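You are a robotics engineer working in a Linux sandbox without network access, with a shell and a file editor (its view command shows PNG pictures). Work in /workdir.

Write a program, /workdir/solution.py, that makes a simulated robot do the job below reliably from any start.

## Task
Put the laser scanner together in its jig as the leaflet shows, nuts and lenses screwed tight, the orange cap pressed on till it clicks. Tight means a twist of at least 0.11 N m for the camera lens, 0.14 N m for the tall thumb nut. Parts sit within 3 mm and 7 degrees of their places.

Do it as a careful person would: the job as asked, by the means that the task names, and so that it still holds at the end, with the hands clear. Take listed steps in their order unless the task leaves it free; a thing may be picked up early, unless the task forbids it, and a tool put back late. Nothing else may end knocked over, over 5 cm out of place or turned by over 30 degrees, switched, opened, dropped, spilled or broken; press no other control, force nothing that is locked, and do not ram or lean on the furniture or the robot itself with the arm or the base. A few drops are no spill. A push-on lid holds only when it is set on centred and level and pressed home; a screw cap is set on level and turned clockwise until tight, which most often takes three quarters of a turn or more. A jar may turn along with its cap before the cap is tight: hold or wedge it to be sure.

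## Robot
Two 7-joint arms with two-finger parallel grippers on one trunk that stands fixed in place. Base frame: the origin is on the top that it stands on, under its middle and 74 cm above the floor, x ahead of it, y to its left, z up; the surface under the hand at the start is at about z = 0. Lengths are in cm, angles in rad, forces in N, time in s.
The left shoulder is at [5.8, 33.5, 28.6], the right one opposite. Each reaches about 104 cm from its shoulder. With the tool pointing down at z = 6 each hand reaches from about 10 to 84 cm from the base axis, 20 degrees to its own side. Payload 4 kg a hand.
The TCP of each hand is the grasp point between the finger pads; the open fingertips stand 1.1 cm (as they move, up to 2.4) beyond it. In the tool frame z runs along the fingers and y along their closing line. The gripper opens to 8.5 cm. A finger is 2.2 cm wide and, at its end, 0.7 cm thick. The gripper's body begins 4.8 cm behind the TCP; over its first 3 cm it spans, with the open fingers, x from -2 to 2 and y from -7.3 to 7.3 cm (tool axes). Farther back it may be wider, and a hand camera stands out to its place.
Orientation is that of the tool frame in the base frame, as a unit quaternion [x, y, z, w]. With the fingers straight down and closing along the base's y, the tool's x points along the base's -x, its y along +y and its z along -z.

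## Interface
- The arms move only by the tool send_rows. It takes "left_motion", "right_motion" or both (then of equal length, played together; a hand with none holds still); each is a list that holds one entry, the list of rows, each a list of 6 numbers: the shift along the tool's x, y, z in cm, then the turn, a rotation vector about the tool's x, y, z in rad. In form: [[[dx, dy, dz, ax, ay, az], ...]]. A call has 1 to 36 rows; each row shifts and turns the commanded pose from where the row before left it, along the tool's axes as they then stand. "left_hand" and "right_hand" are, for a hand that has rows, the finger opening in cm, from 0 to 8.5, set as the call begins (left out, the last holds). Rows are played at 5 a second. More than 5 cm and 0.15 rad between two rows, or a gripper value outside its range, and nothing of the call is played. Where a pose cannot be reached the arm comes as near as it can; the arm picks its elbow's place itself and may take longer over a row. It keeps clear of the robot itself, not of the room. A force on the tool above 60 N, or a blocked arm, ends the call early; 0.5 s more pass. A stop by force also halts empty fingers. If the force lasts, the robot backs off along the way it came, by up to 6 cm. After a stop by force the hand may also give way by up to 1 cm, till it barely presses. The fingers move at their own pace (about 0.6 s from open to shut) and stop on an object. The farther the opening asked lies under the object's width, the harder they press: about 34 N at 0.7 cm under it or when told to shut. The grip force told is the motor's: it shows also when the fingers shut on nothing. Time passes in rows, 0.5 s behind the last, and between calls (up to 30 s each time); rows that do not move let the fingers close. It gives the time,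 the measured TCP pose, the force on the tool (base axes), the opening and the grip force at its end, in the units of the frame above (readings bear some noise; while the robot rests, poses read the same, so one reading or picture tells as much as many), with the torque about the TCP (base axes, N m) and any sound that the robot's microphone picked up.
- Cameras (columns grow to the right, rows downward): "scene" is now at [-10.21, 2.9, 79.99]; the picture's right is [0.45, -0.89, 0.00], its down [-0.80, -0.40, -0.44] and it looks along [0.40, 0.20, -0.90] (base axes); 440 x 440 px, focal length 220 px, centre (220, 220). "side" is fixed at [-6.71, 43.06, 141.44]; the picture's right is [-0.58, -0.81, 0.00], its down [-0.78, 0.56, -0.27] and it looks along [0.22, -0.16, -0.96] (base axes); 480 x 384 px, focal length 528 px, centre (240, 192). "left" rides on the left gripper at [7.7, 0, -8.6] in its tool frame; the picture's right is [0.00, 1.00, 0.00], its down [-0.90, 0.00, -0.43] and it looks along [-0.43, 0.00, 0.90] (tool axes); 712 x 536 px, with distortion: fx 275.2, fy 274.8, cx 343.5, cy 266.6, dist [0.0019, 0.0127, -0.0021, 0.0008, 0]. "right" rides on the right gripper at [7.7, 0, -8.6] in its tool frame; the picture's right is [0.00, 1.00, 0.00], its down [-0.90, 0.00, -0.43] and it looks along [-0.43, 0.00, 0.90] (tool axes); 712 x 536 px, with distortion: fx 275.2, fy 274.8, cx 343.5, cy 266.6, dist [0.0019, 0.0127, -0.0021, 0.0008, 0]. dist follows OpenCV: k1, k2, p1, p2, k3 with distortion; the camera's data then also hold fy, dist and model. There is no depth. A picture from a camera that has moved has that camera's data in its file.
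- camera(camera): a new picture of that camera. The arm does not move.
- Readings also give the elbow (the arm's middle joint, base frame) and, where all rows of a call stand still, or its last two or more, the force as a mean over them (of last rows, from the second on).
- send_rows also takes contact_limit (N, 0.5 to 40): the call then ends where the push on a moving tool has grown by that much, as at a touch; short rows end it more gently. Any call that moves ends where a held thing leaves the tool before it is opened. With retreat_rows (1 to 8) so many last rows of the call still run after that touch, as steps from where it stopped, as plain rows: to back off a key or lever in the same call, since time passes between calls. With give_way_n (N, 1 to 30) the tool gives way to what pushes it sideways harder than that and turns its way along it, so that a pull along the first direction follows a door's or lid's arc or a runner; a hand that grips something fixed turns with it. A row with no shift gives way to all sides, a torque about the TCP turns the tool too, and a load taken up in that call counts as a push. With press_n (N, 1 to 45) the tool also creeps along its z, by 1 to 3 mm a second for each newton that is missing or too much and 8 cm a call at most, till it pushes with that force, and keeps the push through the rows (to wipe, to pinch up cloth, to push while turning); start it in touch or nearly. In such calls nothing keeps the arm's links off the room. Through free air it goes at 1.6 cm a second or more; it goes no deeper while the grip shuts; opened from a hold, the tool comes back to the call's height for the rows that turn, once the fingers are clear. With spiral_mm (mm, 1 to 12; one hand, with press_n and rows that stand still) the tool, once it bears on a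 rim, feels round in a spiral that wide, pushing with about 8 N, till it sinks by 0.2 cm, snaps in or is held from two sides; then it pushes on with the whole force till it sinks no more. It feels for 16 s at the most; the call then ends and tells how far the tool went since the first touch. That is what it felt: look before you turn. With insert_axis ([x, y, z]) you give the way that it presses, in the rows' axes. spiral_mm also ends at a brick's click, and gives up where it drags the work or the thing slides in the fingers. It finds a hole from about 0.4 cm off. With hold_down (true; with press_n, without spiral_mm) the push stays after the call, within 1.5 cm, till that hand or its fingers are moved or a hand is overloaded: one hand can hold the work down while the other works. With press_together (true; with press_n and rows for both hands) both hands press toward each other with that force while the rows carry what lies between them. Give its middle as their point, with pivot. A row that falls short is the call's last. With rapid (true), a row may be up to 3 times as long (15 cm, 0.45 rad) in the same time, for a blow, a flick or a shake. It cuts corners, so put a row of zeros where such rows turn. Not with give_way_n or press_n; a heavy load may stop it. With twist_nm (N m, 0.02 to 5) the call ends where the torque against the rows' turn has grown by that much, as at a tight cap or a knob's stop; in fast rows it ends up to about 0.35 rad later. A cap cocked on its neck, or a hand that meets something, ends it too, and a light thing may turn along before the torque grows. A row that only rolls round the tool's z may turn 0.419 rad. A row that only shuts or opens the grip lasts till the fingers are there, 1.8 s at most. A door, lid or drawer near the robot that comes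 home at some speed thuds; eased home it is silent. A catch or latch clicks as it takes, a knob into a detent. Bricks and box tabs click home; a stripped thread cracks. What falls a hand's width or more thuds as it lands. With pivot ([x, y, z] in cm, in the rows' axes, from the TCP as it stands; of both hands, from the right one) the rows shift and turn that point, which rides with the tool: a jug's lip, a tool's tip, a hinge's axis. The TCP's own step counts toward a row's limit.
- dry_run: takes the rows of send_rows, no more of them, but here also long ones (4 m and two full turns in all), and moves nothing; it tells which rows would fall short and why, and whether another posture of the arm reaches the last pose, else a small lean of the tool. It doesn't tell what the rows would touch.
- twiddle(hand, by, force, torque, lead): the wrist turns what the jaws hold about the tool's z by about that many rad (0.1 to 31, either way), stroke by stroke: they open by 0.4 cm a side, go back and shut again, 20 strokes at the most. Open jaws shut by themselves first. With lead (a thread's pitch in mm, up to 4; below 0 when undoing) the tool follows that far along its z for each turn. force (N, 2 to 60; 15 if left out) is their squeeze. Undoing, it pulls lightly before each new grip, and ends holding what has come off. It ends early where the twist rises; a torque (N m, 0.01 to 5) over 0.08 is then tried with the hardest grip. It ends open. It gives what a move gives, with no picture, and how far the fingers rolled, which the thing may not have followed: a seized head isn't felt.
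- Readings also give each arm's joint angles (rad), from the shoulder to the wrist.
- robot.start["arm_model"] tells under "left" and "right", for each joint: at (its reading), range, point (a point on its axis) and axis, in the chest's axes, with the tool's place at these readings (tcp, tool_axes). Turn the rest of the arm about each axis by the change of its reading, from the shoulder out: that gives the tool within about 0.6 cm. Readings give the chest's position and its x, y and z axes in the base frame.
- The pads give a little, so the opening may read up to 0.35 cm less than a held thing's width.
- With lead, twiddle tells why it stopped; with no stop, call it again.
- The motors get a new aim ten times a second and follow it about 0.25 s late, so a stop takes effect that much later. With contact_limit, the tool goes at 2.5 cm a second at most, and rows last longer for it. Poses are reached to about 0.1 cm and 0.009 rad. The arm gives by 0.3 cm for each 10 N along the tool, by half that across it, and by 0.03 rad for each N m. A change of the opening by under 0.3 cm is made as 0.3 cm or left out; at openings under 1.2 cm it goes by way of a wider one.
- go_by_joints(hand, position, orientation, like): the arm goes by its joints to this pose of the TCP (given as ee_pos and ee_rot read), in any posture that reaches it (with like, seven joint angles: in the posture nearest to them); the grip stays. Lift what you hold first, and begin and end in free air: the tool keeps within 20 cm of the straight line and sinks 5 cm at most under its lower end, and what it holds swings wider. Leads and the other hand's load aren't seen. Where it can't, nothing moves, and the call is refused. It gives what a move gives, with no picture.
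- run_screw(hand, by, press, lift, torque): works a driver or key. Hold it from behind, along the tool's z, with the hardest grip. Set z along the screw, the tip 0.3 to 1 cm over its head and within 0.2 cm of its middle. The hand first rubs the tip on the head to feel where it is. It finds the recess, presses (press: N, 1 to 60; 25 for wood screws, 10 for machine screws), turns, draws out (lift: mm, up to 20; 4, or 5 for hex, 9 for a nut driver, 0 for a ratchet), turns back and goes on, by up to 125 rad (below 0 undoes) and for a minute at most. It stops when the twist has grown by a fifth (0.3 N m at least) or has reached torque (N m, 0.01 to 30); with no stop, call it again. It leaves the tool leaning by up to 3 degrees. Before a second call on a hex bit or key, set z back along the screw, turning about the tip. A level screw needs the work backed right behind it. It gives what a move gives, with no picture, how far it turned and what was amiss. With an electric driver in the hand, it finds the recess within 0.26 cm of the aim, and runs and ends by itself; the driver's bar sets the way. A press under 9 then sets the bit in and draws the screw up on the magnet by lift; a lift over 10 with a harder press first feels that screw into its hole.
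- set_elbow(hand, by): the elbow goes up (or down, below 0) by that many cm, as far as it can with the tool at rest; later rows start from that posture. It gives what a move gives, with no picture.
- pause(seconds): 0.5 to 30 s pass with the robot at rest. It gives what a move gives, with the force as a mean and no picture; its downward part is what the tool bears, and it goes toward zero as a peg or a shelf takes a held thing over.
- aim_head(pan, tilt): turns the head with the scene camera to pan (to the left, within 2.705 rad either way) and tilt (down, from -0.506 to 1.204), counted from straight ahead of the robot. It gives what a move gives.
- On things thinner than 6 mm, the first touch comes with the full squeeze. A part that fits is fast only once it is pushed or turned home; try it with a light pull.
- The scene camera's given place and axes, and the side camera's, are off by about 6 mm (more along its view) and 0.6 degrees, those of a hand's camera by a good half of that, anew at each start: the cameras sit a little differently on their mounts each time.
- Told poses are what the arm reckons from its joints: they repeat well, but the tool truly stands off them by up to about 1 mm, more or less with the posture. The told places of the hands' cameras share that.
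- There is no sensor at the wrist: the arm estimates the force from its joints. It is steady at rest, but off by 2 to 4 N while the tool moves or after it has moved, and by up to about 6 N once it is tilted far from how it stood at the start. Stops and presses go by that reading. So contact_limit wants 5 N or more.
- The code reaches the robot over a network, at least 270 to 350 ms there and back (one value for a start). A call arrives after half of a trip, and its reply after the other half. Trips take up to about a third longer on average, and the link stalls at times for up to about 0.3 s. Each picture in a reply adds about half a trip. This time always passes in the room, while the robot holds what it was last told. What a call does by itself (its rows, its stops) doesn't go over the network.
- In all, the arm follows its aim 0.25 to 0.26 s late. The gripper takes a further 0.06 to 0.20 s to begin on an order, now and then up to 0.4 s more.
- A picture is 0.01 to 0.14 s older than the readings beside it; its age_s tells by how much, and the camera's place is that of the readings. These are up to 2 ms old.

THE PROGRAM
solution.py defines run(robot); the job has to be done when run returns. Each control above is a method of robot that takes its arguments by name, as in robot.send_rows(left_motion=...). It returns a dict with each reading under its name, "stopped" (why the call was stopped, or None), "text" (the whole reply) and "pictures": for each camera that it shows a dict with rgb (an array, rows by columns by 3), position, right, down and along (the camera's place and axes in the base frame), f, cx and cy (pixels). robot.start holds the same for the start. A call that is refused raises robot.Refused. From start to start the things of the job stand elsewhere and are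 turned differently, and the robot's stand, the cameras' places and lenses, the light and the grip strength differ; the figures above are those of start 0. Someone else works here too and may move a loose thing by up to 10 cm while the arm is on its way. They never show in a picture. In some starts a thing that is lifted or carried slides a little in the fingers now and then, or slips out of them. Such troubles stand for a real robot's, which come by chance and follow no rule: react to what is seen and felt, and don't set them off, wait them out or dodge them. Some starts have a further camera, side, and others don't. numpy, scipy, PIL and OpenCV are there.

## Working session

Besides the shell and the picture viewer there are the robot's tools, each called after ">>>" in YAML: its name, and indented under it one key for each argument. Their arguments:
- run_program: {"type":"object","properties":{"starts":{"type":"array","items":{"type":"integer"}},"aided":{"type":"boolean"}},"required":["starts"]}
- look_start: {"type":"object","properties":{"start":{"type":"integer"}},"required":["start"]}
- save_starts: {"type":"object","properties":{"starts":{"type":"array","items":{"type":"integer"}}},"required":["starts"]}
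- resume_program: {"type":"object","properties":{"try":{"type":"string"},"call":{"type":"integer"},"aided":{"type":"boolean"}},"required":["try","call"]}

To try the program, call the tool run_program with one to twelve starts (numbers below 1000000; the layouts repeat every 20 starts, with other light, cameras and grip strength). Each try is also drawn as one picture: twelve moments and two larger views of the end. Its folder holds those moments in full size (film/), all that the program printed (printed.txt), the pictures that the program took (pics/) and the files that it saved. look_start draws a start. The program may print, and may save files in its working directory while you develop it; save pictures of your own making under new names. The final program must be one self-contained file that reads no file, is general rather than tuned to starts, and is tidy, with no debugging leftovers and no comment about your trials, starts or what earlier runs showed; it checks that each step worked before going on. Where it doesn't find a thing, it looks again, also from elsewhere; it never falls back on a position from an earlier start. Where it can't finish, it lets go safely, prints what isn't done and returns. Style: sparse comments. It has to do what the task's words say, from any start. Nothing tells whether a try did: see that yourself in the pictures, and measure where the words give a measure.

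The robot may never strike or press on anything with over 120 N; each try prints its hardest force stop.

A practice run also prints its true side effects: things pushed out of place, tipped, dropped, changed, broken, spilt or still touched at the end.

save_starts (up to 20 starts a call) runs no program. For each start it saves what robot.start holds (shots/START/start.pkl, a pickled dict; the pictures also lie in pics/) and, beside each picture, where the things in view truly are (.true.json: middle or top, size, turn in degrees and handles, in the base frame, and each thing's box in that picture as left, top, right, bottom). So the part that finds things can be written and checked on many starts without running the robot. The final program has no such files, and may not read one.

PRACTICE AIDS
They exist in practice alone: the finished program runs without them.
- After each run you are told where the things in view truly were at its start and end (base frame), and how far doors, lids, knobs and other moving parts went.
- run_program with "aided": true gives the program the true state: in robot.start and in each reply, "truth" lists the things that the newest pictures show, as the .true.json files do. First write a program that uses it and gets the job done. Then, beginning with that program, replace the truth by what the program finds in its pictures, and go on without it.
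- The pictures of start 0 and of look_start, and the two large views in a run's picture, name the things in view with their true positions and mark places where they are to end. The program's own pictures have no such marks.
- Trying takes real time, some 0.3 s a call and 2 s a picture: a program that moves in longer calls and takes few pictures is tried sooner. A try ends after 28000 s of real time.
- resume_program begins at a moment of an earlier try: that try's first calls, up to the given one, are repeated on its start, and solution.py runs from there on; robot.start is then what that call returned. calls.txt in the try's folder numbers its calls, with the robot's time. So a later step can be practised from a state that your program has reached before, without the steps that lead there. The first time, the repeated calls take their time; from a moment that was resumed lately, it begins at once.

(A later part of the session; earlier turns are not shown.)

```bash
cd /workdir && cat src/h_job.py
```

```text
# ---------------------------------------------------------------- the job

# In the leaflet's order. Places are in the shell's frame from its underside; entry is how far a part goes in.
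Step = namedtuple("Step", "name x y foot entry host")
STEPS = [
    Step("shell", 0, 0, 0, 0.9, "jig"), Step("card", 0, CARD_Y, 0.35, 0.9, "shell"), Step("battery", 0, BATTERY_Y, 0.35, 0.9, "shell"),
    Step("laser", 0, 0, 0.4, 1.0, "shell"), *[Step("camera", CAMERA_X * a, 0, 0.4, 0.95, "shell") for a in BOTH],
    Step("cover", 0, 0, 1.4, 2.0, "shell"), *[Step("nut", STUD_X * a, 0, 3.6, 1.4, "shell") for a in BOTH],
    *[Step("ring", CAMERA_X * a, 0, 3.6, 1.0, "camera") for a in BOTH], Step("cap", 0, 0, 3.7, 0.9, "laser"),
    *[Step("lens", CAMERA_X * a, 0, 3.9, 0.7, "camera") for a in BOTH]]
UNDERSIDE = 1.5
SEARCH_ORDER = [("shell", "cover"), ("card", "battery"), ("laser", "ring", "cap"), ("lens", "camera", "nut")]
CLOSE_EYES = [(2, -9, 18), (2, 9, 18), (12, 0, 17)]
SNUG = np.array([0.12, 0.12, 0.04, 0.015, 0.015, 0.02])
GRIPPED = np.array([0.08, 0.04, 0.06, 0.005, 0.025, 0.005])
FINE = (0.2, 0.08)


def within(place, radius):
    return lambda places: norm((places - place)[:, :2]) < radius


class Job(Planner):
    """Things of merit 0 are only supposed to be where they are: they have fallen, or been let go and not yet checked."""

    def __init__(self, robot):
        super().__init__([Arm(robot, side) for side in SIDES])
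        self.robot, self.setbacks = robot, 0

    # ---- getting about

    def travel(self, arm, stance, opening=None):
        if not self.other(arm).is_parked:
            self.park(self.other(arm))
        arm.is_parked = False
        self.fly(arm, stance, opening)

    def fly(self, arm, stance, opening=None):
        if opening is not None and abs(arm.width - opening) > 0.25:
            arm.set_jaws(opening)
        above, *swings = self.route(arm, stance)
        if gap(above.tool, arm.pose)[0] > 0.1:
            arm.move(above.tool)
        for tool, q in swings:
            arm.swing(q, tool)
        if gap(arm.pose, stance.tool)[0] > 0.1:
            arm.move(stance.tool)

    def park(self, arm):
        self.fly(arm, arm.parking)
        arm.is_parked = True

    def backed(self, arm, stance, motion):
        """The stance after a straight move from it."""
        tool = shift(*motion) @ stance.tool
        return Stance(tool, follow(arm.side, stance.q, line(stance.tool, tool))[-1])

    # ---- looking

    def view(self, picture, arm=None):
        view = View(picture) if arm is None else View(picture, arm.mount, arm.width)
        hide_rod(view, MAST * [[1], [0.8]], 6)
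        for each in self.arms:
            each.hide(view, each is arm)
        return view

    def picture(self, arm, masked=True):
        view = self.view(self.robot.camera(camera=arm.side)["pictures"][arm.side], arm)
        arm.correct(view.carrier)
        return self.room.mask(view) if masked else view

    def look(self, aim, eyes, arm=None, yaw=None, masked=True):
        """Pictures of the aim from these places around it, by this arm if it can."""
        options = []
        for each in sorted(self.arms, key=lambda each: (each is not arm, each.is_parked)):
            cost, stances = self.vantage(each, aim, eyes, yaw)
            options.append((cost + 1.5 * len(options), len(options), each, stances))
            if cost < 2.5:
                break
        cost, _, arm, stances = min(options)
        views = []
        for stance in stances if np.isfinite(cost) else ():
            self.travel(arm, stance, 8.5)
            views.append(self.picture(arm, masked))
        return views

    def look_closely(self, aim, arm):
        """After a setback, from another side."""
        return self.look(aim, CLOSE_EYES, arm, RNG.uniform(-PI, PI) if self.setbacks else None)

    def sweep(self, masked=True, again=False):
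        """Pictures from along the table, each half by its own arm."""
        room, views = self.room, []
        ys = np.linspace(room.right + 18, room.left - 16, 9) + again * RNG.uniform(-4, 4)
        for arm in sorted(self.arms, key=lambda arm: arm.is_parked):
            sign = SIDES[arm.side]
            for i, y in enumerate(sorted((y for y in ys if (y - 12) * sign > 0), key=lambda y: -y * sign)):
                x = (room.far - 8) / 2 + (RNG.uniform(-12, 12) if again else 7 * (-1) ** i)
                yaw = RNG.uniform(PI / 2, 3 * PI / 2) if again else PI + sign * PI / 2
                try:
                    views += self.look(np.array([x, y, 0]), [(6, 0, 30)], arm, yaw, masked)
                except Setback:
                    continue
        return views

    def on_table(self, places):
        return (places[:, 0] > 2) & (places[:, 1] > self.room.right + 3) & (self.room.distance(places) > 0)

    def missing(self):
        return [step.name for step in STEPS[sum(part.merit > 0 for part in self.placed):]]

    def lacks(self, name):
        return self.missing().count(name) > sum(thing.kind.name == name for thing in self.loose)

    def recognise(self, views, groups, names, hints=()):
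        for group in groups:
            wanted = [name for name in names if name in group]
            for _ in range(2):
                found = find(wanted, views, self.things(), self.on_table, hints)
                for thing in found:
                    (self.loose if thing.kind.leans else self.fixed).append(thing)
                    wanted.remove(thing.kind.name)
                if not found:
                    break

    def survey(self):
        """Find all loose things anew. Those that don't show are taken to be where they were."""
        hints, views = self.loose, self.sweep(again=True)
        self.loose = []
        self.recognise(views, SEARCH_ORDER, self.missing(), hints)
        for hint in hints:
            if self.lacks(hint.kind.name) and not any(overlap(hint, thing) for thing in self.loose):
                self.loose.append(hint)

    def prepare(self):
        """Learn the room, calibrate the hand cameras on the jig, and find all things."""
        views = [self.view(self.robot.start["pictures"]["scene"])]
        for pan in (-0.35, 0.55):
            self.robot.aim_head(pan=pan, tilt=1.0)
            views.append(self.view(self.robot.camera(camera="scene")["pictures"]["scene"]))
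        self.furnish(views)
        for tries in range(4):
            with contextlib.suppress(Setback):
                for arm in sorted(self.arms, key=lambda arm: norm(arm.parking.q - arm.q)):
                    self.park(arm)
                survey = self.sweep(masked=False, again=tries > 0)
                self.furnish(views + survey)
                survey += self.find_jig(list(map(self.room.mask, survey)))
                break
        else:
            raise Defeat("the jig is not to be found")
        boards = ("optics board", "casing board")
        self.recognise(survey, [SEARCH_ORDER[0], boards, *SEARCH_ORDER[1:]], [*boards, *self.missing()])

    def furnish(self, views):
        self.room = Room(views)
        for arm in self.arms:
            arm.parking = self.parking(arm)

    def find_jig(self, survey):
        """Find the jig and calibrate the hand cameras on it. Returns the further views taken for that."""
        for jig in find(["jig"], survey, [], self.on_table):
            views = []
            for arm in sorted(self.arms, key=lambda arm: arm.is_parked):
                x, y, _ = shoulder(arm.side) - jig.place
                for turned in (-1.6, 0, 1.6):
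                    views += self.look(jig.place, [(7, 0, 24)], arm, np.arctan2(y, x) + turned * SIDES[arm.side])
            close = [view for view in survey + views if norm(view.camera[:3, 3] - jig.place) < 42]
            calibrate(jig, close, [arm.mount for arm in self.arms])
            jig.T = min(jig.T @ turn("z", [0, PI]), key=lambda T: colour_at(apply(T, NOTCH), "yellow", close))
            borne, length = refine([jig], close, (), SNUG, FINE)[1]
            if borne > max(0.3 * length, 400):
                self.fixed.append(jig)
                return views
        for arm in self.arms:
            arm.mount[:] = MOUNT
        raise Setback("the jig can't be made out")

    def inspect(self, views, place, radius, names):
        """Find anew the loose things around a place, and those named."""
        near = [thing for thing in self.loose if within(place, radius)(thing.place[None])[0]]
        self.loose = [thing for thing in self.loose if thing not in near]
        names = [thing.kind.name for thing in near] + [name for name in names if all(thing.kind.name != name for thing in near)]
        found = find(names, views, self.things(), within(place, radius + 1), near, 0.25)
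        self.loose += found
        return found

    def locate(self, name, seat):
        """A loose thing of this name, seen from close by. One that has gone astray comes first."""
        nearby = []
        for _ in range(6):
            guesses = nearby or [thing for thing in self.loose if thing.kind.name == name]
            if guesses:
                guess = max(guesses, key=lambda thing: thing.merit or np.inf)
                move = self.plan(guess, seat) if guess.merit else None
                views = self.look_closely(guess.place, move and move.arm)
                if guess.merit:
                    rivals = [rival for rival in SEARCH_ORDER[-1] if name in SEARCH_ORDER[-1] and rival in self.missing()]
                    found = [thing for thing in self.inspect(views, guess.place, 4.0, rivals) if thing.kind.name == name]
                    if found:
                        return self.righted(min(found, key=lambda thing: norm(thing.place - guess.place)))
                else:
                    self.loose.remove(guess)
                nearby = find([name], views, self.things(), within(guess.place, 18))
                self.loose += nearby
            else:
                self.survey()
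            if self.lacks(name) and not nearby:
                jig, side = self.fixed[0], RNG.choice(BOTH) * RNG.uniform(1.2, 1.9)
                views = self.look((jig.place + seat[:3, 3]) / 2, CLOSE_EYES, yaw=yaw_of(jig.T) + side)
                thing = self.sight(Thing(KINDS[name], seat), views, within(jig.place, 14))
                if thing.merit > 0.27:
                    self.loose.append(thing)
                    return self.righted(thing)
        raise Setback(f"no {name} is to be found")

    def sight(self, part, views, allowed):
        """The best fit of a part in its seat, over it, or elsewhere on the work, where colours tell little."""
        self.align(views, [part])
        known = self.things(part)
        judge, sigma = Judge(part.kind, views, known, 0.3), SNUG * [1, 1, 2, 2, 2, 1]
        fits = [judge.fit(raised(part.T, height), sigma, FINE) for height in (0, 0.35, 0.7)]
        for thing in find([part.kind.name], views, known, allowed, contest=0.3) if fits[0].merit < 0.33 else ():
            fits.append(judge.fit(thing.T, sigma, FINE))
            fits[-1].merit *= 0.6 if min(separation(thing, other) for other in known) < -0.25 else 1
        return max(fits, key=lambda thing: thing.merit * (1.1 if thing is fits[0] else 1))

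    def righted(self, thing):
        """Where its top and bottom look alike, a thing is taken to stand upright, or to have toppled off its board."""
        top = 50 * UP + sum(thing.place - board.place for board in self.fixed if board.kind.name == "casing board")
        thing.T = max(thing.T @ thing.kind.alikes, key=lambda T: round(T[:3, 2] @ top, 3))
        return thing

    def align(self, views, others=()):
        """Fit the jig and what is in it to the views. Returns by how much it seems too high."""
        body = [self.fixed[0], *self.placed]
        motion, (borne, length) = refine([thing for thing in body if thing.merit], views, others,
                                         np.array([0.2, 0.2, 0.1, 1e-4, 1e-4, 0.01]), (0.3, 0.12, 0.07))
        if borne < 0.2 * length:
            raise Setback("the jig can't be made out")
        for thing in body:
            thing.T = raised(motion, -motion[2, 3]) @ thing.T
        return motion[2, 3]

    def seat(self, step):
        """Where a part belongs, going by what it goes on or in."""
        frame = (self.placed or self.fixed)[0].T
        seat = flat(*frame[:2, 3], UNDERSIDE, yaw_of(frame)) @ shift(step.x, step.y, step.foot + SHAPES[step.name].height / 2)
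        for host in self.placed[1:]:
            if host.kind.name == step.host and norm((host.T - seat)[:2, 3]) < 1:
                seat[:2, 3] = (seat + host.T)[:2, 3] / 2
        return seat

    # ---- handling

    def pick(self, thing, move):
        arm, grip, kind = move.arm, move.grip, thing.kind
        self.travel(arm, self.backed(arm, move.pick, -STANDOFF * move.pick.tool[:3, 2]), min(grip.width + move.play, 8.5))
        motion, (borne, length) = refine([thing], [self.picture(arm)], self.things(thing), SNUG, FINE)
        if borne < max(0.37 - 0.04 * self.setbacks, 0.2) * length:
            raise Setback(f"the {kind.name} is no longer there")
        goal = motion @ move.pick.tool
        arm.move(goal @ shift(z=-4))
        for _ in range(2):
            if arm.move(goal, 0.5, touch=8) or gap(arm.pose, goal)[0] < 0.3:
                break
        else:
            arm.move(goal @ shift(z=-STANDOFF))
            raise Setback(f"something is in the way of the {kind.name}")
        if np.ptp(apply(thing.T, kind.hull)[:, 2]) < 0.5:
            arm.press(8)
            arm.press(8, **{arm.side + "_hand": 0.0})
        else:
            arm.set_jaws(0)
        if not -0.45 < arm.width - grip.width < 0.3:
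            self.let_go(arm, grip.width + move.play)
            raise Setback(f"the fingers missed the {kind.name}")
        self.loose.remove(thing)
        arm.held, arm.grip = Thing(kind, inv(arm.pose) @ goal @ inv(move.hold)), grip
        arm.move(raised(arm.pose, 1.8), 0.6)

    def let_go(self, arm, opening):
        arm.held = None
        arm.set_jaws(opening)
        arm.move(arm.pose @ shift(z=-STANDOFF), 1.5)

    def lower(self, arm, target, entry):
        """Come down on the target till it is felt there, or twice at one height."""
        arm.move(raised(target, entry + 0.3), 1.0, touch=10)
        height = np.inf
        for _ in range(4):
            arrived = arm.move(raised(target, -0.5), 0.16, touch=5)
            before, height = height, (arm.pose - target)[2, 3]
            if arrived or height < 0.25 or before - height < 0.15:
                break

    def set_down(self, arm, stance):
        self.travel(arm, self.backed(arm, stance, [0, 0, 4]))
        self.lower(arm, stance.tool, 1.2)
        self.loose.append(Thing(arm.held.kind, FLAT.rested(arm.held.kind, (stance.tool @ arm.held.T)[None])[0]))
        self.let_go(arm, arm.grip.width + 1.4)

    def put_aside(self, arm):
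        """Set what is held down in the open, as near upright as it goes."""
        relief = Relief(self.things())
        for face in sorted((face for face, _, _ in arm.grip.rests), key=tilt_of):
            _, stance = self.spot(arm, arm.grip, inv(arm.held.T), face, arm.pose[:3, 3], relief, [arm])
            if stance:
                return self.set_down(arm, stance)
        raise Setback(f"there is no place for the {arm.held.kind.name}")

    def sight_held(self, arm, view, doubt):
        """Find how the part sits between the pads. Tells whether, beyond that doubt, it has slid."""
        tool, taken, tips = arm.pose, arm.held.T, shift(z=fingertip(arm.grip.width) - 0.5)
        judge = Judge(arm.held.kind, [view])
        firm = judge.fit(tool @ taken, GRIPPED, FINE, tool[:3, :3])
        sunk, pitch = grid([0, 0.35, 0.7, 1.1], [-0.25, -0.12, 0, 0.12, 0.25])
        slid = max((judge.fit(T, GRIPPED * [1, 1, 2, 1, 2, 1], FINE, tool[:3, :3])
                    for T in raised(tool, -sunk) @ tips @ turn("y", pitch) @ inv(tips) @ taken), key=lambda thing: thing.merit)
        distance, angle = gap(slid.T, firm.T)
        has_slid = slid.merit > (1 + doubt) * firm.merit + 0.03 and (distance > 0.25 or angle > 0.07)
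        arm.held.T = inv(tool) @ (slid if has_slid else firm).T
        return has_slid

    def hover(self, arm, step):
        """Bring the held part over its seat. Returns the turn in which it is to go in."""
        grip, hold = arm.grip, arm.held.T
        turns = grip.turns[grip.turns[:, 2, 2] > 0]
        (cost, stances), = self.reaches([arm], grip, inv(hold)[None], self.seat(step) @ turns, grip.width + RELEASE,
                                        Relief(self.things()))
        askew = tilt_of(DOWN @ hold) > 0.08 or norm(hold[:2, 3]) > 0.25
        if not np.isfinite(cost).any() or step.name in THREADS and askew:
            raise Setback(f"the {step.name} can't be put in as it is held")
        number = cost.argmin()
        self.travel(arm, self.backed(arm, Stance(stances.tool[0, number], stances.q[0, number]), [0, 0, step.entry + 3]))
        return turns[number]

    def insert(self, arm, step):
        """Put the held part in its seat, or on the start of its thread.

        If it stays too high but is twice caught from both sides, it has slid unseen and is in all the same.
        """
        stop = THREADS[step.name].length if step.name in THREADS else 0
        turned, arm.heard, caught = self.hover(arm, step), "", 0
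        for tries in range(5):
            arm.move(raised(self.seat(step) @ turned @ inv(arm.held.T), step.entry + 1.3), 1.0)
            view = self.picture(arm)
            if self.sight_held(arm, view, 0.1 if tries else 0.35):
                turned = self.hover(arm, step)
                continue
            arm.correct(raised(arm.pose, -self.align([view], [Thing(arm.held.kind, arm.pose @ arm.held.T)])))
            start = raised(self.seat(step) @ turned @ inv(arm.held.T), stop)
            self.lower(arm, start, step.entry - stop)
            for options in {}, {"spiral_mm": 4}:
                arm.press(13 if step.name == "cap" else 8, **options)
                caught += "two sides" in arm.stopped
                if (arm.pose - start)[2, 3] < min(0.35, (step.entry - stop) / 2 + 0.03) or "snap" in arm.heard or caught > 1:
                    return
            arm.move(raised(arm.pose, 1.5), 0.5)
        raise Setback(f"the {step.name} won't go in")

    def screw(self, arm, step):
        """Turn the part down its thread till it has twice stopped at the torque; if that goes amiss, off again."""
        thread, kind, axis = THREADS[step.name], arm.held.kind, arm.pose @ arm.held.T
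        lowest = self.seat(step)[2, 3] - kind.shape.height / 2 + thread.tips + 0.1 + fingertip(arm.grip.width)
        arm.held, whole, turned, stops = None, 2 * PI * thread.length / thread.pitch, 0.0, 0

        def centre():
            height = lowest + thread.length * np.clip(1 - turned / whole, 0, 1)
            arm.move(flat(*axis[:2, 3], height, yaw_of(arm.pose) + PI) @ DOWN, 0.5, touch=10)

        while turned < 1.5 * whole + 8:
            rolled = arm.twiddle(13 if turned else 3, thread.torque, thread.pitch)
            stopped = "torque asked" in arm.stopped or "too hard" in arm.stopped
            turned, stops = turned + max(rolled, 0.5), stops + stopped
            if "nothing" in arm.stopped or stopped and stops > 1 and (rolled < 0.8 or turned > 0.8 * whole):
                if stopped and turned > 0.5 * whole:
                    return
                break
            centre()
        turned = min(turned, whole)
        for _ in range(8):
            if turned > -PI and "nothing" not in arm.stopped:
                centre()
                turned -= arm.twiddle(-min(turned + 2 * PI, 13), 1.0, thread.pitch)
        is_off = turned <= -PI or "nothing" in arm.stopped
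        self.loose.append(Thing(kind, self.seat(step), 0))
        self.let_go(arm, arm.grip.width + RELEASE)
        raise Setback(f"the {step.name} doesn't draw tight") if is_off else Defeat(f"the {step.name} is jammed on its thread")

    def click(self, arm, cap):
        """Push on the cap's top with shut fingers. Tells whether it has clicked."""
        for force in (18, 28):
            if "snap" not in arm.heard:
                arm.set_jaws(0)
                self.lower(arm, pose(arm.pose[:3, :3], cap.place + (cap.kind.shape.height / 2 + fingertip(0)) * UP), 1.0)
                arm.press(force)
                arm.move(raised(arm.pose, 5))
        return "snap" in arm.heard

    def review(self, arm, part):
        """Tell whether the part is seen in its place, and note where the parts that take others have settled."""
        views = self.look_closely(part.place, arm)
        best = self.sight(part, views, within(part.place, 3))
        distance, angle = part.kind.gap(best.T, part.T)
        if best.merit < 0.2 or distance > 0.3 or angle > 0.12:
            return False
        for thing in self.placed:
            if thing is part or thing.kind.name in ("shell", "camera", "laser"):
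                thing.T = refine([thing], views, self.things(thing), SNUG * [1, 1, 0.1, 0.01, 0.01, 0.5], FINE)[0] @ thing.T
        return True

    # ---- the steps

    def carry(self, step):
        """Take the step's part to its seat, or a stage nearer."""
        thing = self.locate(step.name, self.seat(step))
        move = self.plan(thing, self.seat(step))
        if move is None:
            thing, move = self.clearing(thing)
        arm = move.arm
        self.pick(thing, move)
        if move.outcome:
            return self.set_down(arm, move.outcome)
        self.insert(arm, step)
        if step.name in THREADS:
            self.screw(arm, step)
        self.placed.append(Thing(thing.kind, self.seat(step), float(step.name in THREADS)))
        self.let_go(arm, arm.grip.width + RELEASE)

    def advance(self):
        arm = min(self.arms, key=lambda arm: arm.is_parked)
        if arm.held:
            self.put_aside(arm)
        elif self.placed and not self.placed[-1].merit:
            part = self.placed[-1]
            part.merit = float(self.click(arm, part) if part.kind.name == "cap" else self.review(arm, part))
            if not part.merit:
                self.loose.append(self.placed.pop())
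                raise Setback(f"the {part.kind.name} is not in its place")
        else:
            self.carry(STEPS[len(self.placed)])

    def recover(self, setback):
        """Note what has fallen. After every third setback, search the whole table for the part."""
        self.setbacks += 1
        if self.setbacks % 3 == 0 and self.missing():
            self.loose = [thing for thing in self.loose if thing.kind.name != self.missing()[0] or not thing.merit]
        for arm in self.arms:
            if arm.held and isinstance(setback, Slip):
                self.loose.append(Thing(arm.held.kind, pose(p=arm.pose[:3, 3] * [1, 1, 0] + UP), 0))
                arm.held = None

    def assemble(self):
        for left in range(len(self.missing()), 0, -1):
            self.setbacks, trouble = 0, "it won't be brought into a hold that serves"
            for _ in range(24):
                try:
                    self.advance()
                except Setback as setback:
                    self.recover(setback)
                    trouble = setback
                if len(self.missing()) < left:
                    break
            else:
                raise Defeat(trouble)

    def retire(self, arm):
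        """Set down what is held, if need be right below, and clear the way."""
        if arm.held:
            with contextlib.suppress(Setback):
                self.put_aside(arm)
        with contextlib.suppress(Setback):
            if arm.held:
                arm.move(raised(arm.pose, -arm.pose[2, 3]), 0.5, touch=8)
                self.let_go(arm, arm.grip.width + RELEASE)
            if arm.parking and not arm.is_parked:
                self.park(arm)


def run(robot):
    job = Job(robot)
    try:
        job.prepare()
        job.assemble()
    except Defeat as defeat:
        print(f"Not done: {', '.join(job.missing())}; {defeat}.")
    for arm in job.arms:
        job.retire(arm)
```

```bash
cd /workdir && cat src/a_geometry.py src/b_arm.py src/f_room.py; cat t55.py st.py
```

```text
"""Assemble the laser scanner in its jig. Lengths are in cm, poses are 4x4 matrices."""
import contextlib
import copy
import functools
from collections import namedtuple

import cv2
import numpy as np
from scipy.sparse.csgraph import dijkstra
from scipy.spatial.transform import Rotation

PI = np.pi
UP = np.array([0.0, 0.0, 1.0])
RNG = np.random.default_rng(0)
cv2.setNumThreads(1)


class Defeat(Exception):
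    """The job can't be finished."""


class Setback(Defeat):
    """A step did not come off and may be tried afresh."""


class Refusal(Setback):
    """The robot did not take an order."""


class Slip(Setback):
    """What was held has left the fingers."""


# ---------------------------------------------------------------- geometry

def norm(v):
    return np.linalg.norm(v, axis=-1)


def unit(v):
    v = np.asarray(v, float)
    return v / np.maximum(norm(v), 1e-9)[..., None]


def wrap(angle):
    return (angle + PI) % (2 * PI) - PI


def pose(R=None, p=(0, 0, 0)):
    R, p = np.eye(3) if R is None else R, np.asarray(p, float)
    T = np.zeros(np.broadcast_shapes(R.shape[:-2], p.shape[:-1]) + (4, 4))
    T[..., :3, :3], T[..., :3, 3], T[..., 3, 3] = R, p, 1
    return T


def shift(x=0.0, y=0.0, z=0.0):
    return pose(p=np.stack(np.broadcast_arrays(x, y, z), -1))


def turn(axis, angle):
    angle = np.asarray(angle, float)
    i, j = (("xyz".index(axis) + k) % 3 for k in (1, 2))
    T = np.tile(np.eye(4), angle.shape + (1, 1))
    T[..., i, i] = T[..., j, j] = np.cos(angle)
    T[..., j, i], T[..., i, j] = np.sin(angle), -np.sin(angle)
    return T


def inv(T):
    R = np.swapaxes(T[..., :3, :3], -1, -2)
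    return pose(R, -(R @ T[..., :3, 3:])[..., 0])


def apply(T, points):
    return points @ np.swapaxes(T[..., :3, :3], -1, -2) + T[..., None, :3, 3]


def spread(poses, points):
    """A fast and coarse apply() for many poses."""
    T = np.float32(poses)
    moved = (T[:, :3, :3].reshape(-1, 3) @ np.float32(points).T).reshape(len(T), 3, len(points)) + T[:, :3, 3:]
    return np.swapaxes(moved, 1, 2)


def rotation(vector):
    return Rotation.from_rotvec(vector).as_matrix()


def rotvec(R):
    return Rotation.from_matrix(R[..., :3, :3]).as_rotvec()


def nudge(T, step):
    """Shift T by step[:3] and turn it about its own origin by step[3:], in base axes."""
    return pose(rotation(step[..., 3:]) @ T[..., :3, :3], T[..., :3, 3] + step[..., :3])


def raised(T, height):
    return shift(z=height) @ T


def gap(A, B):
    """Distance and angle between two poses."""
    trace = np.sum(A[..., :3, :3] * B[..., :3, :3], (-1, -2))
    return norm(A[..., :3, 3] - B[..., :3, 3]), np.arccos(np.clip((trace - 1) / 2, -1, 1))


def yaw_of(T):
    return np.arctan2(T[..., 1, 0], T[..., 0, 0])


def tilt_of(T):
    return np.arccos(np.clip(T[..., 2, 2], -1, 1))


def flat(x, y, z, yaw):
    return shift(x, y, z) @ turn("z", yaw)


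def line(A, B, step=4.0, angle=0.13):
    """Poses on the straight way from A (left out) to B."""
    way = np.r_[B[:3, 3] - A[:3, 3], rotvec(B @ inv(A))]
    n = int(max(norm(way[:3]) / step, norm(way[3:]) / angle)) + 1
    return nudge(A, np.arange(1, n + 1)[:, None] / n * way)


def grid(*axes):
    return [a.ravel() for a in np.meshgrid(*axes, indexing="ij")]


# ---------------------------------------------------------------- arms

SIDES = {"left": 1, "right": -1}
UPPER_ARM, FOREARM, HAND = 42.08, 31.435, 30.95
JOINT_SIGNS = {"left": np.array([-1, 1, 1, 1, 1, 1, 1]), "right": np.array([1, 1, -1, 1, -1, 1, -1])}
JOINT_LIMITS = np.array([3.054, 2.199, 3.054, 2.53, 3.054, 2.042, 3.054])
LINKS = np.array([[0, 0.54, 0], [0, 0.635, 21.04], [0, -0.64, 21.04], [0, -0.635, 20.84],
                  [0, -0.02, 10.595], [0, -0.015, 16.745], [0, 0, 14.205]])
FLANGE = turn("z", PI)
DOWN = turn("y", PI)
MOUNT = shift(7.7, 0, -8.6) @ turn("y", -0.4451) @ turn("z", PI / 2)


def shoulder(side):
    return np.array([6.0, 33.0 * SIDES[side], 28.6])


def forward(side, q):
    """The frames of the seven joints and of the tool, along the first axis."""
    q = np.asarray(q) * JOINT_SIGNS[side]
    frames = [pose(p=np.broadcast_to(shoulder(side), q.shape[:-1] + (3,)))]
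    for i, link in enumerate(LINKS * [1, SIDES[side], 1]):
        frames.append(frames[-1] @ turn("zy"[i % 2], q[..., i]) @ pose(p=link))
    frames[-1] = frames[-1] @ FLANGE
    return np.array(frames)


def inverse(side, T, swivel):
    """Joint angles for tool poses, with the elbow swung from straight up by swivel."""
    wrist = T[..., :3, 3] - HAND * T[..., :3, 2] - shoulder(side)
    cosine = (norm(wrist) ** 2 - UPPER_ARM ** 2 - FOREARM ** 2) / (2 * UPPER_ARM * FOREARM)
    bend = np.arccos(np.clip(cosine, -1, 1))
    lift = np.arctan2(FOREARM * np.sin(bend), UPPER_ARM + FOREARM * np.cos(bend))[..., None]
    across = unit(np.cross(UP, wrist))
    out = np.cos(swivel) * np.cross(unit(wrist), across) + np.sin(swivel) * across
    upper = np.cos(lift) * unit(wrist) + np.sin(lift) * out
    sign = np.where(np.sum(upper[..., :2] * wrist[..., :2], -1) < 0, -1, 1)
    q1, q2 = np.arctan2(sign * upper[..., 1], sign * upper[..., 0]), sign * np.arccos(upper[..., 2])
    A = turn("z", q1) @ turn("y", q2)
    fore = (inv(A)[..., :3, :3] @ (wrist - UPPER_ARM * upper)[..., None])[..., 0]
    q3 = np.arctan2(fore[..., 1], fore[..., 0])
    M = inv(A @ turn("z", q3) @ turn("y", bend)) @ T @ FLANGE
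    sign = np.where(M[..., 0, 2] < 0, -1, 1)
    q = [q1, q2, q3, bend, np.arctan2(sign * M[..., 1, 2], sign * M[..., 0, 2]), sign * tilt_of(M),
         np.arctan2(sign * M[..., 2, 1], -sign * M[..., 2, 0])]
    return np.stack(q, -1) * JOINT_SIGNS[side]


def slack(q):
    """How far postures are from the joints' ends; negative where they won't do."""
    margins = JOINT_LIMITS - np.abs(q) - [0.1, 0.1, 0.1, 0.015, 0.1, 0.1, 0.1]
    return np.minimum((margins * [1, 1, 1, 4, 1, 1, 1]).min(-1), q[..., 3] - 0.3)


def follow(side, q, path):
    """The postures that the arm takes along a path of rows: it moves its joints least."""
    postures = []
    for T in path:
        for _ in range(2):
            frames = forward(side, q)
            axes = np.array([frames[i, :3, 2 - i % 2] for i in range(7)]) * JOINT_SIGNS[side][:, None]
            J = np.r_[np.cross(axes, frames[7, :3, 3] - frames[:7, :3, 3]).T / 100, axes.T]
            error = np.r_[(T - frames[7])[:3, 3] / 100, rotvec(T @ inv(frames[7]))]
            q = q + J.T @ np.linalg.solve(J @ J.T + 1e-5 * np.eye(6), error)
        postures.append(q)
    return np.array(postures)


def limbs(side, q):
    """Points along the arm, from its shoulder to the back of the gripper."""
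    joints = np.moveaxis(forward(side, q)[[1, 3, 5, 6], ..., :3, 3], 0, -2)
    weights = np.array([np.interp(np.r_[0:1:6j, 1.2:2:5j, 2.33:3:3j], range(4), row) for row in np.eye(4)])
    return weights.T @ joints




# ---------------------------------------------------------------- the room

BALL = sphere(30)
MAST = np.array([[-1.0, 0, 0], [-10, 0, 80]])
PILLARS = {side: shoulder(side) * np.array([[1, 1, 0], [1, 1, 1]]) for side in SIDES}
LEAFLET_WIDTH, LEAFLET_DEPTH, LEAFLET_HEIGHT, LEAFLET_LEAN = 42, 19.3, 26.5, 13.5


def to_segment(points, ends):
    way = ends[1] - ends[0]
    return norm(points - ends[0] - np.clip((points - ends[0]) @ way / (way @ way), 0, 1)[..., None] * way)


def hide_rod(view, ends, radius):
    view.hide(np.concatenate([end + radius * BALL for end in ends]))


class Room:
    """The table and the leaflet, from where the green mat shows. Walls stand at the far and the left edge."""
    XS, YS = np.arange(-15, 95), np.arange(-85, 115)

    def __init__(self, views):
        ground = column(np.transpose(grid(self.XS, self.YS)), 0).reshape(len(self.XS), -1, 3)
        seen = green = 0
        for view in views:
            index = view.index(view.project(ground))
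            shown = view.clear[index] > 0
            seen, green = seen + shown, green + (shown & (ODDS[:2, view.codes[index]].max(0) > 0.4))
        self.bare = green > 0.6 * seen
        mat = cv2.morphologyEx(np.uint8(green > 0.15 * seen), cv2.MORPH_OPEN, np.ones((3, 3)))
        rows, columns = self.XS[mat.sum(1) > 20], self.YS[mat.sum(0) > 12]
        if len(rows) < 30 or len(columns) < 30:
            raise Setback("the table is not to be seen")
        self.far, self.right, self.left = rows.max(), columns.min(), columns.max()

        covered = np.float32(np.where(mat, -1, seen > 0) * (self.YS >= self.right) * (self.YS <= self.left))
        pattern = np.pad(np.ones((7, LEAFLET_WIDTH + 1), np.float32), ((3, 0), (5, 5)), constant_values=-1)
        fit = cv2.filter2D(covered, -1, pattern, anchor=(pattern.shape[1] // 2, 3))
        fit[np.abs(self.XS - (self.far - LEAFLET_DEPTH - 1)) > 4] = -np.inf
        i, j = np.unravel_index(fit.argmax(), fit.shape)
        self.leaflet = np.array([self.XS[i] - 0.5, self.YS[j], 0])

    def mask(self, view):
        """Leave only the table in a view."""
        levels = [grid([-2.0, self.far - inset], [self.right + inset, self.left - inset], [z]) for z, inset in ((0, 2), (9, 14))]
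        view.clear &= view.silhouette(np.hstack(levels).T)
        side = [(-0.5, 0), (LEAFLET_DEPTH + 1, 0), (LEAFLET_LEAN, LEAFLET_HEIGHT + 1)]
        view.hide(self.leaflet + [(x, b * (LEAFLET_WIDTH / 2 + 1), z) for x, z in side for b in BOTH])
        return view

    def is_bare(self, points):
        i, j = (np.clip(np.round(points[..., k] - axis[0]), 0, len(axis) - 1).astype(int) for k, axis in enumerate((self.XS, self.YS)))
        return self.bare[i, j]

    def distance(self, points):
        """How far points are from the walls, the shelf over the table, the leaflet and the camera's mast."""
        x, y, z = np.moveaxis(points, -1, 0)
        ahead, aside = self.leaflet[0] - x, np.abs(y - self.leaflet[1])
        face = (ahead * LEAFLET_HEIGHT + z * LEAFLET_LEAN) / np.hypot(LEAFLET_HEIGHT, LEAFLET_LEAN)
        leaflet = np.maximum(np.maximum(face, z - LEAFLET_HEIGHT), aside - LEAFLET_WIDTH / 2)
        shelf = np.maximum(self.far - 33 - x, 0.9 * (60 - z + 0.45 * (self.far - x)))
        return np.min([self.far - 3 - x, self.left - 1.5 - y, leaflet, shelf, to_segment(points, MAST) - 5], 0)


# ---------------------------------------------------------------- moving the arms

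def hand_balls(width):
    """Balls in the tool frame that cover the gripper: x, y, z and radius."""
    fingers = [(0, b * (width / 2 + 0.5), fingertip(width) - z, r) for b in BOTH for z, r in ((0.7, 1.3), (3.0, 1.8))]
    wide = [(x, b * y, z, r) for b in BOTH for x, y, z, r in ((0, 4.8, -5.5, 2.6), (5.8, 2.7, -14.8, 2.8))]
    return np.array(fingers + wide + [(0, 0, -10, 4.3), (8.1, 0, -9.9, 2.8), (-4.4, 0, -9.8, 2.6)])


@functools.lru_cache(None)
def hand_points(width):
    """Points on the fingers' ends, and coarser ones on the rest of the gripper."""
    fine, coarse = [], []
    for number, (x0, x1, corners) in enumerate(gripper_pieces(width)):
        points, spacing = (fine, 0.45) if number in (0, 1, 4, 5) else (coarse, 1.1)
        for a, b in zip(corners, np.roll(corners, 1, 0)):
            for y, z in np.linspace(a, b, int(norm(b - a) / spacing) + 1, endpoint=False):
                points += [(x, y, z) for x in np.linspace(x0, x1, int((x1 - x0) / spacing) + 2)]
    fine = np.array(fine)
    return fine[fine[:, 2] > fingertip(width) - 3], np.array(coarse)


class Arm:
    """One arm. pose is that of its tool as the pictures have it; its readings fall short of that by bias."""
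    GUARD = 20

    def __init__(self, robot, side):
        self.robot, self.side, self.mount, self.bias = robot, side, MOUNT.copy(), np.zeros(3)
        self.held = self.grip = self.parking = None
        self.stopped, self.heard, self.is_parked = "", "", False
        self.told, self.q, self.width = self.readings(robot.start)
        self.pose = self.told

    def readings(self, reply):
        turned, place, q, width = (reply[f"{self.side}_{name}"] for name in ("ee_rot", "ee_pos", "joint angles", "width"))
        return pose(Rotation.from_quat(turned).as_matrix(), place), np.array(q), width

    def correct(self, T):
        self.pose, self.bias = T, (T - self.told)[:3, 3]

    def is_at(self, goal, leeway=0.45):
        distance, angle = gap(self.pose, goal)
        return not self.stopped and distance < leeway and angle < 0.035

    def call(self, control, goal=None, **arguments):
        """Run a control. The goal, where the readings bear it out, is known more finely than they are."""
        try:
            reply = getattr(self.robot, control)(**arguments)
        except self.robot.Refused as refusal:
            raise Refusal(f"the {self.side} arm refused: {refusal}") from None
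        self.told, self.q, self.width = self.readings(reply)
        self.heard += "".join(text for text in reply["text"].splitlines() if text.startswith("heard"))
        self.stopped = reply["stopped"] or ""
        self.pose = shift(*self.bias) @ self.told
        if goal is not None and self.is_at(goal, 0.2):
            self.pose = goal
        if self.held and ("left the" in self.stopped or self.width < self.grip.width / 2 - 0.3):
            raise Slip(f"the {self.held.kind.name} slipped out")
        return reply

    def rows(self, rows, goal=None, **options):
        return self.call("send_rows", goal, **{self.side + "_motion": [rows.tolist()]}, **options)

    def move(self, target, step=3.0, touch=None):
        """Go straight to the target. With touch, stop at that force and tell whether it got there."""
        limit = touch or self.GUARD * int(target[2, 3] < self.pose[2, 3] - 0.3)
        for _ in range(2):
            path = np.r_[[self.pose], line(self.pose, target, max(step, gap(self.pose, target)[0] / 35))]
            steps = inv(path[:-1]) @ path[1:]
            self.rows(np.c_[steps[:, :3, 3], rotvec(steps)], target, **({"contact_limit": limit} if limit else {}))
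            if self.stopped or self.is_at(target, 0.2):
                break
            limit = limit or self.GUARD
        if not touch and not self.is_at(target):
            raise Setback(f"the {self.side} arm fell short: {self.stopped}")
        return self.is_at(target)

    def swing(self, posture, target, whole=True):
        """Go by the joints. If that is refused, go the same way in short legs, by rows where need be."""
        try:
            self.call("go_by_joints", target, hand=self.side, position=(target[:3, 3] - self.bias).tolist(),
                      orientation=Rotation.from_matrix(target[:3, :3]).as_quat().tolist(), like=posture.tolist())
        except Refusal:
            if not whole:
                return self.move(target)
            for q in np.linspace(self.q, posture, int(np.abs(posture - self.q).max() / 0.25) + 2)[1:-1]:
                self.swing(q, forward(self.side, q)[7], False)
            self.swing(posture, target, False)
        if not self.is_at(target):
            raise Setback(f"the {self.side} arm fell short: {self.stopped}")

    def set_jaws(self, opening):
        self.rows(np.zeros((2, 6)), self.pose, **{self.side + "_hand": float(min(opening, 8.5))})

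    def press(self, force, **options):
        """Push straight down."""
        down = (-self.pose[2, :3]).tolist()
        self.rows(np.zeros((7, 6)), press_n=force, **({"insert_axis": down} if down[2] < 0.995 else {}), **options)

    def twiddle(self, by, torque, pitch):
        """Turn what is between the jaws along its thread. Returns how far the fingers rolled."""
        reply = self.call("twiddle", hand=self.side, by=by, force=15, torque=torque, lead=float(np.copysign(10 * pitch, by)))
        return abs(reply.get("fingers rolled", 0))

    def balls(self, stance=None):
        """Balls that cover the arm, as it is or in another stance."""
        tool, q = stance or (self.pose, self.q)
        hand = hand_balls(8.5)
        return np.r_[column(limbs(self.side, q), 5.0), column(apply(tool, hand[:, :3]), hand[:, 3])]

    def hide(self, view, own):
        joints = forward(self.side, self.q)[[1, 3, 5, 7], :3, 3]
        for ends, radius in zip([PILLARS[self.side], *zip(joints, joints[1:])], (6, 6.5) if own else (6, 6.5, 6.5, 10)):
            hide_rod(view, ends, radius)
from st import *
j=restore('018_start211',294); arm=j.arms[1]
print(j.room.far,j.room.right,j.room.left,j.room.leaflet,arm.q,slack(arm.q),arm.pose)
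for w in (3.2,8.5):
    tools=raised(arm.pose,np.arange(0,25,1.5)); q=np.r_[[arm.q],follow(arm.side,arm.q,tools[1:])]
    points=np.concatenate(hand_points(w))[::3]
    print(w,'room',j.clearance(arm,q,tools,hand_balls(w),j.other(arm).balls()))
    print('over',Relief(j.things()).over(spread(tools,points),1.6).min(-1)); print('ease',slack(q))
print(q)
from mock import *
import os
def restore(d,n,cls=Dry):
    fs=sorted(glob.glob(f'/workdir/runs/{d}/state*.pkl'),key=lambda f:int(os.path.basename(f)[5:-4]))
    f=[f for f in fs if int(os.path.basename(f)[5:-4])<=n][-1]; st=pickle.load(open(f,'rb'))
    rb=Mock(int(d.split('start')[1])%20); j=cls(rb); j.t0=0
    for k in('fixed','placed','loose'): setattr(j,k,[Thing(KINDS[n],T,m) for n,T,m in st[k]])
    j.room=Room.__new__(Room); j.room.__dict__.update(st['room'])
    for a,dd in zip(j.arms,st['arms']):
        a.mount[:]=dd['mount']; a.is_parked=dd['is_parked']; a.parking=j.parking(a); a.pose=a.told=dd['pose']; a.q=dd['q']; rb.q[a.side]=a.q; rb.T[a.side]=a.pose
    return j
```

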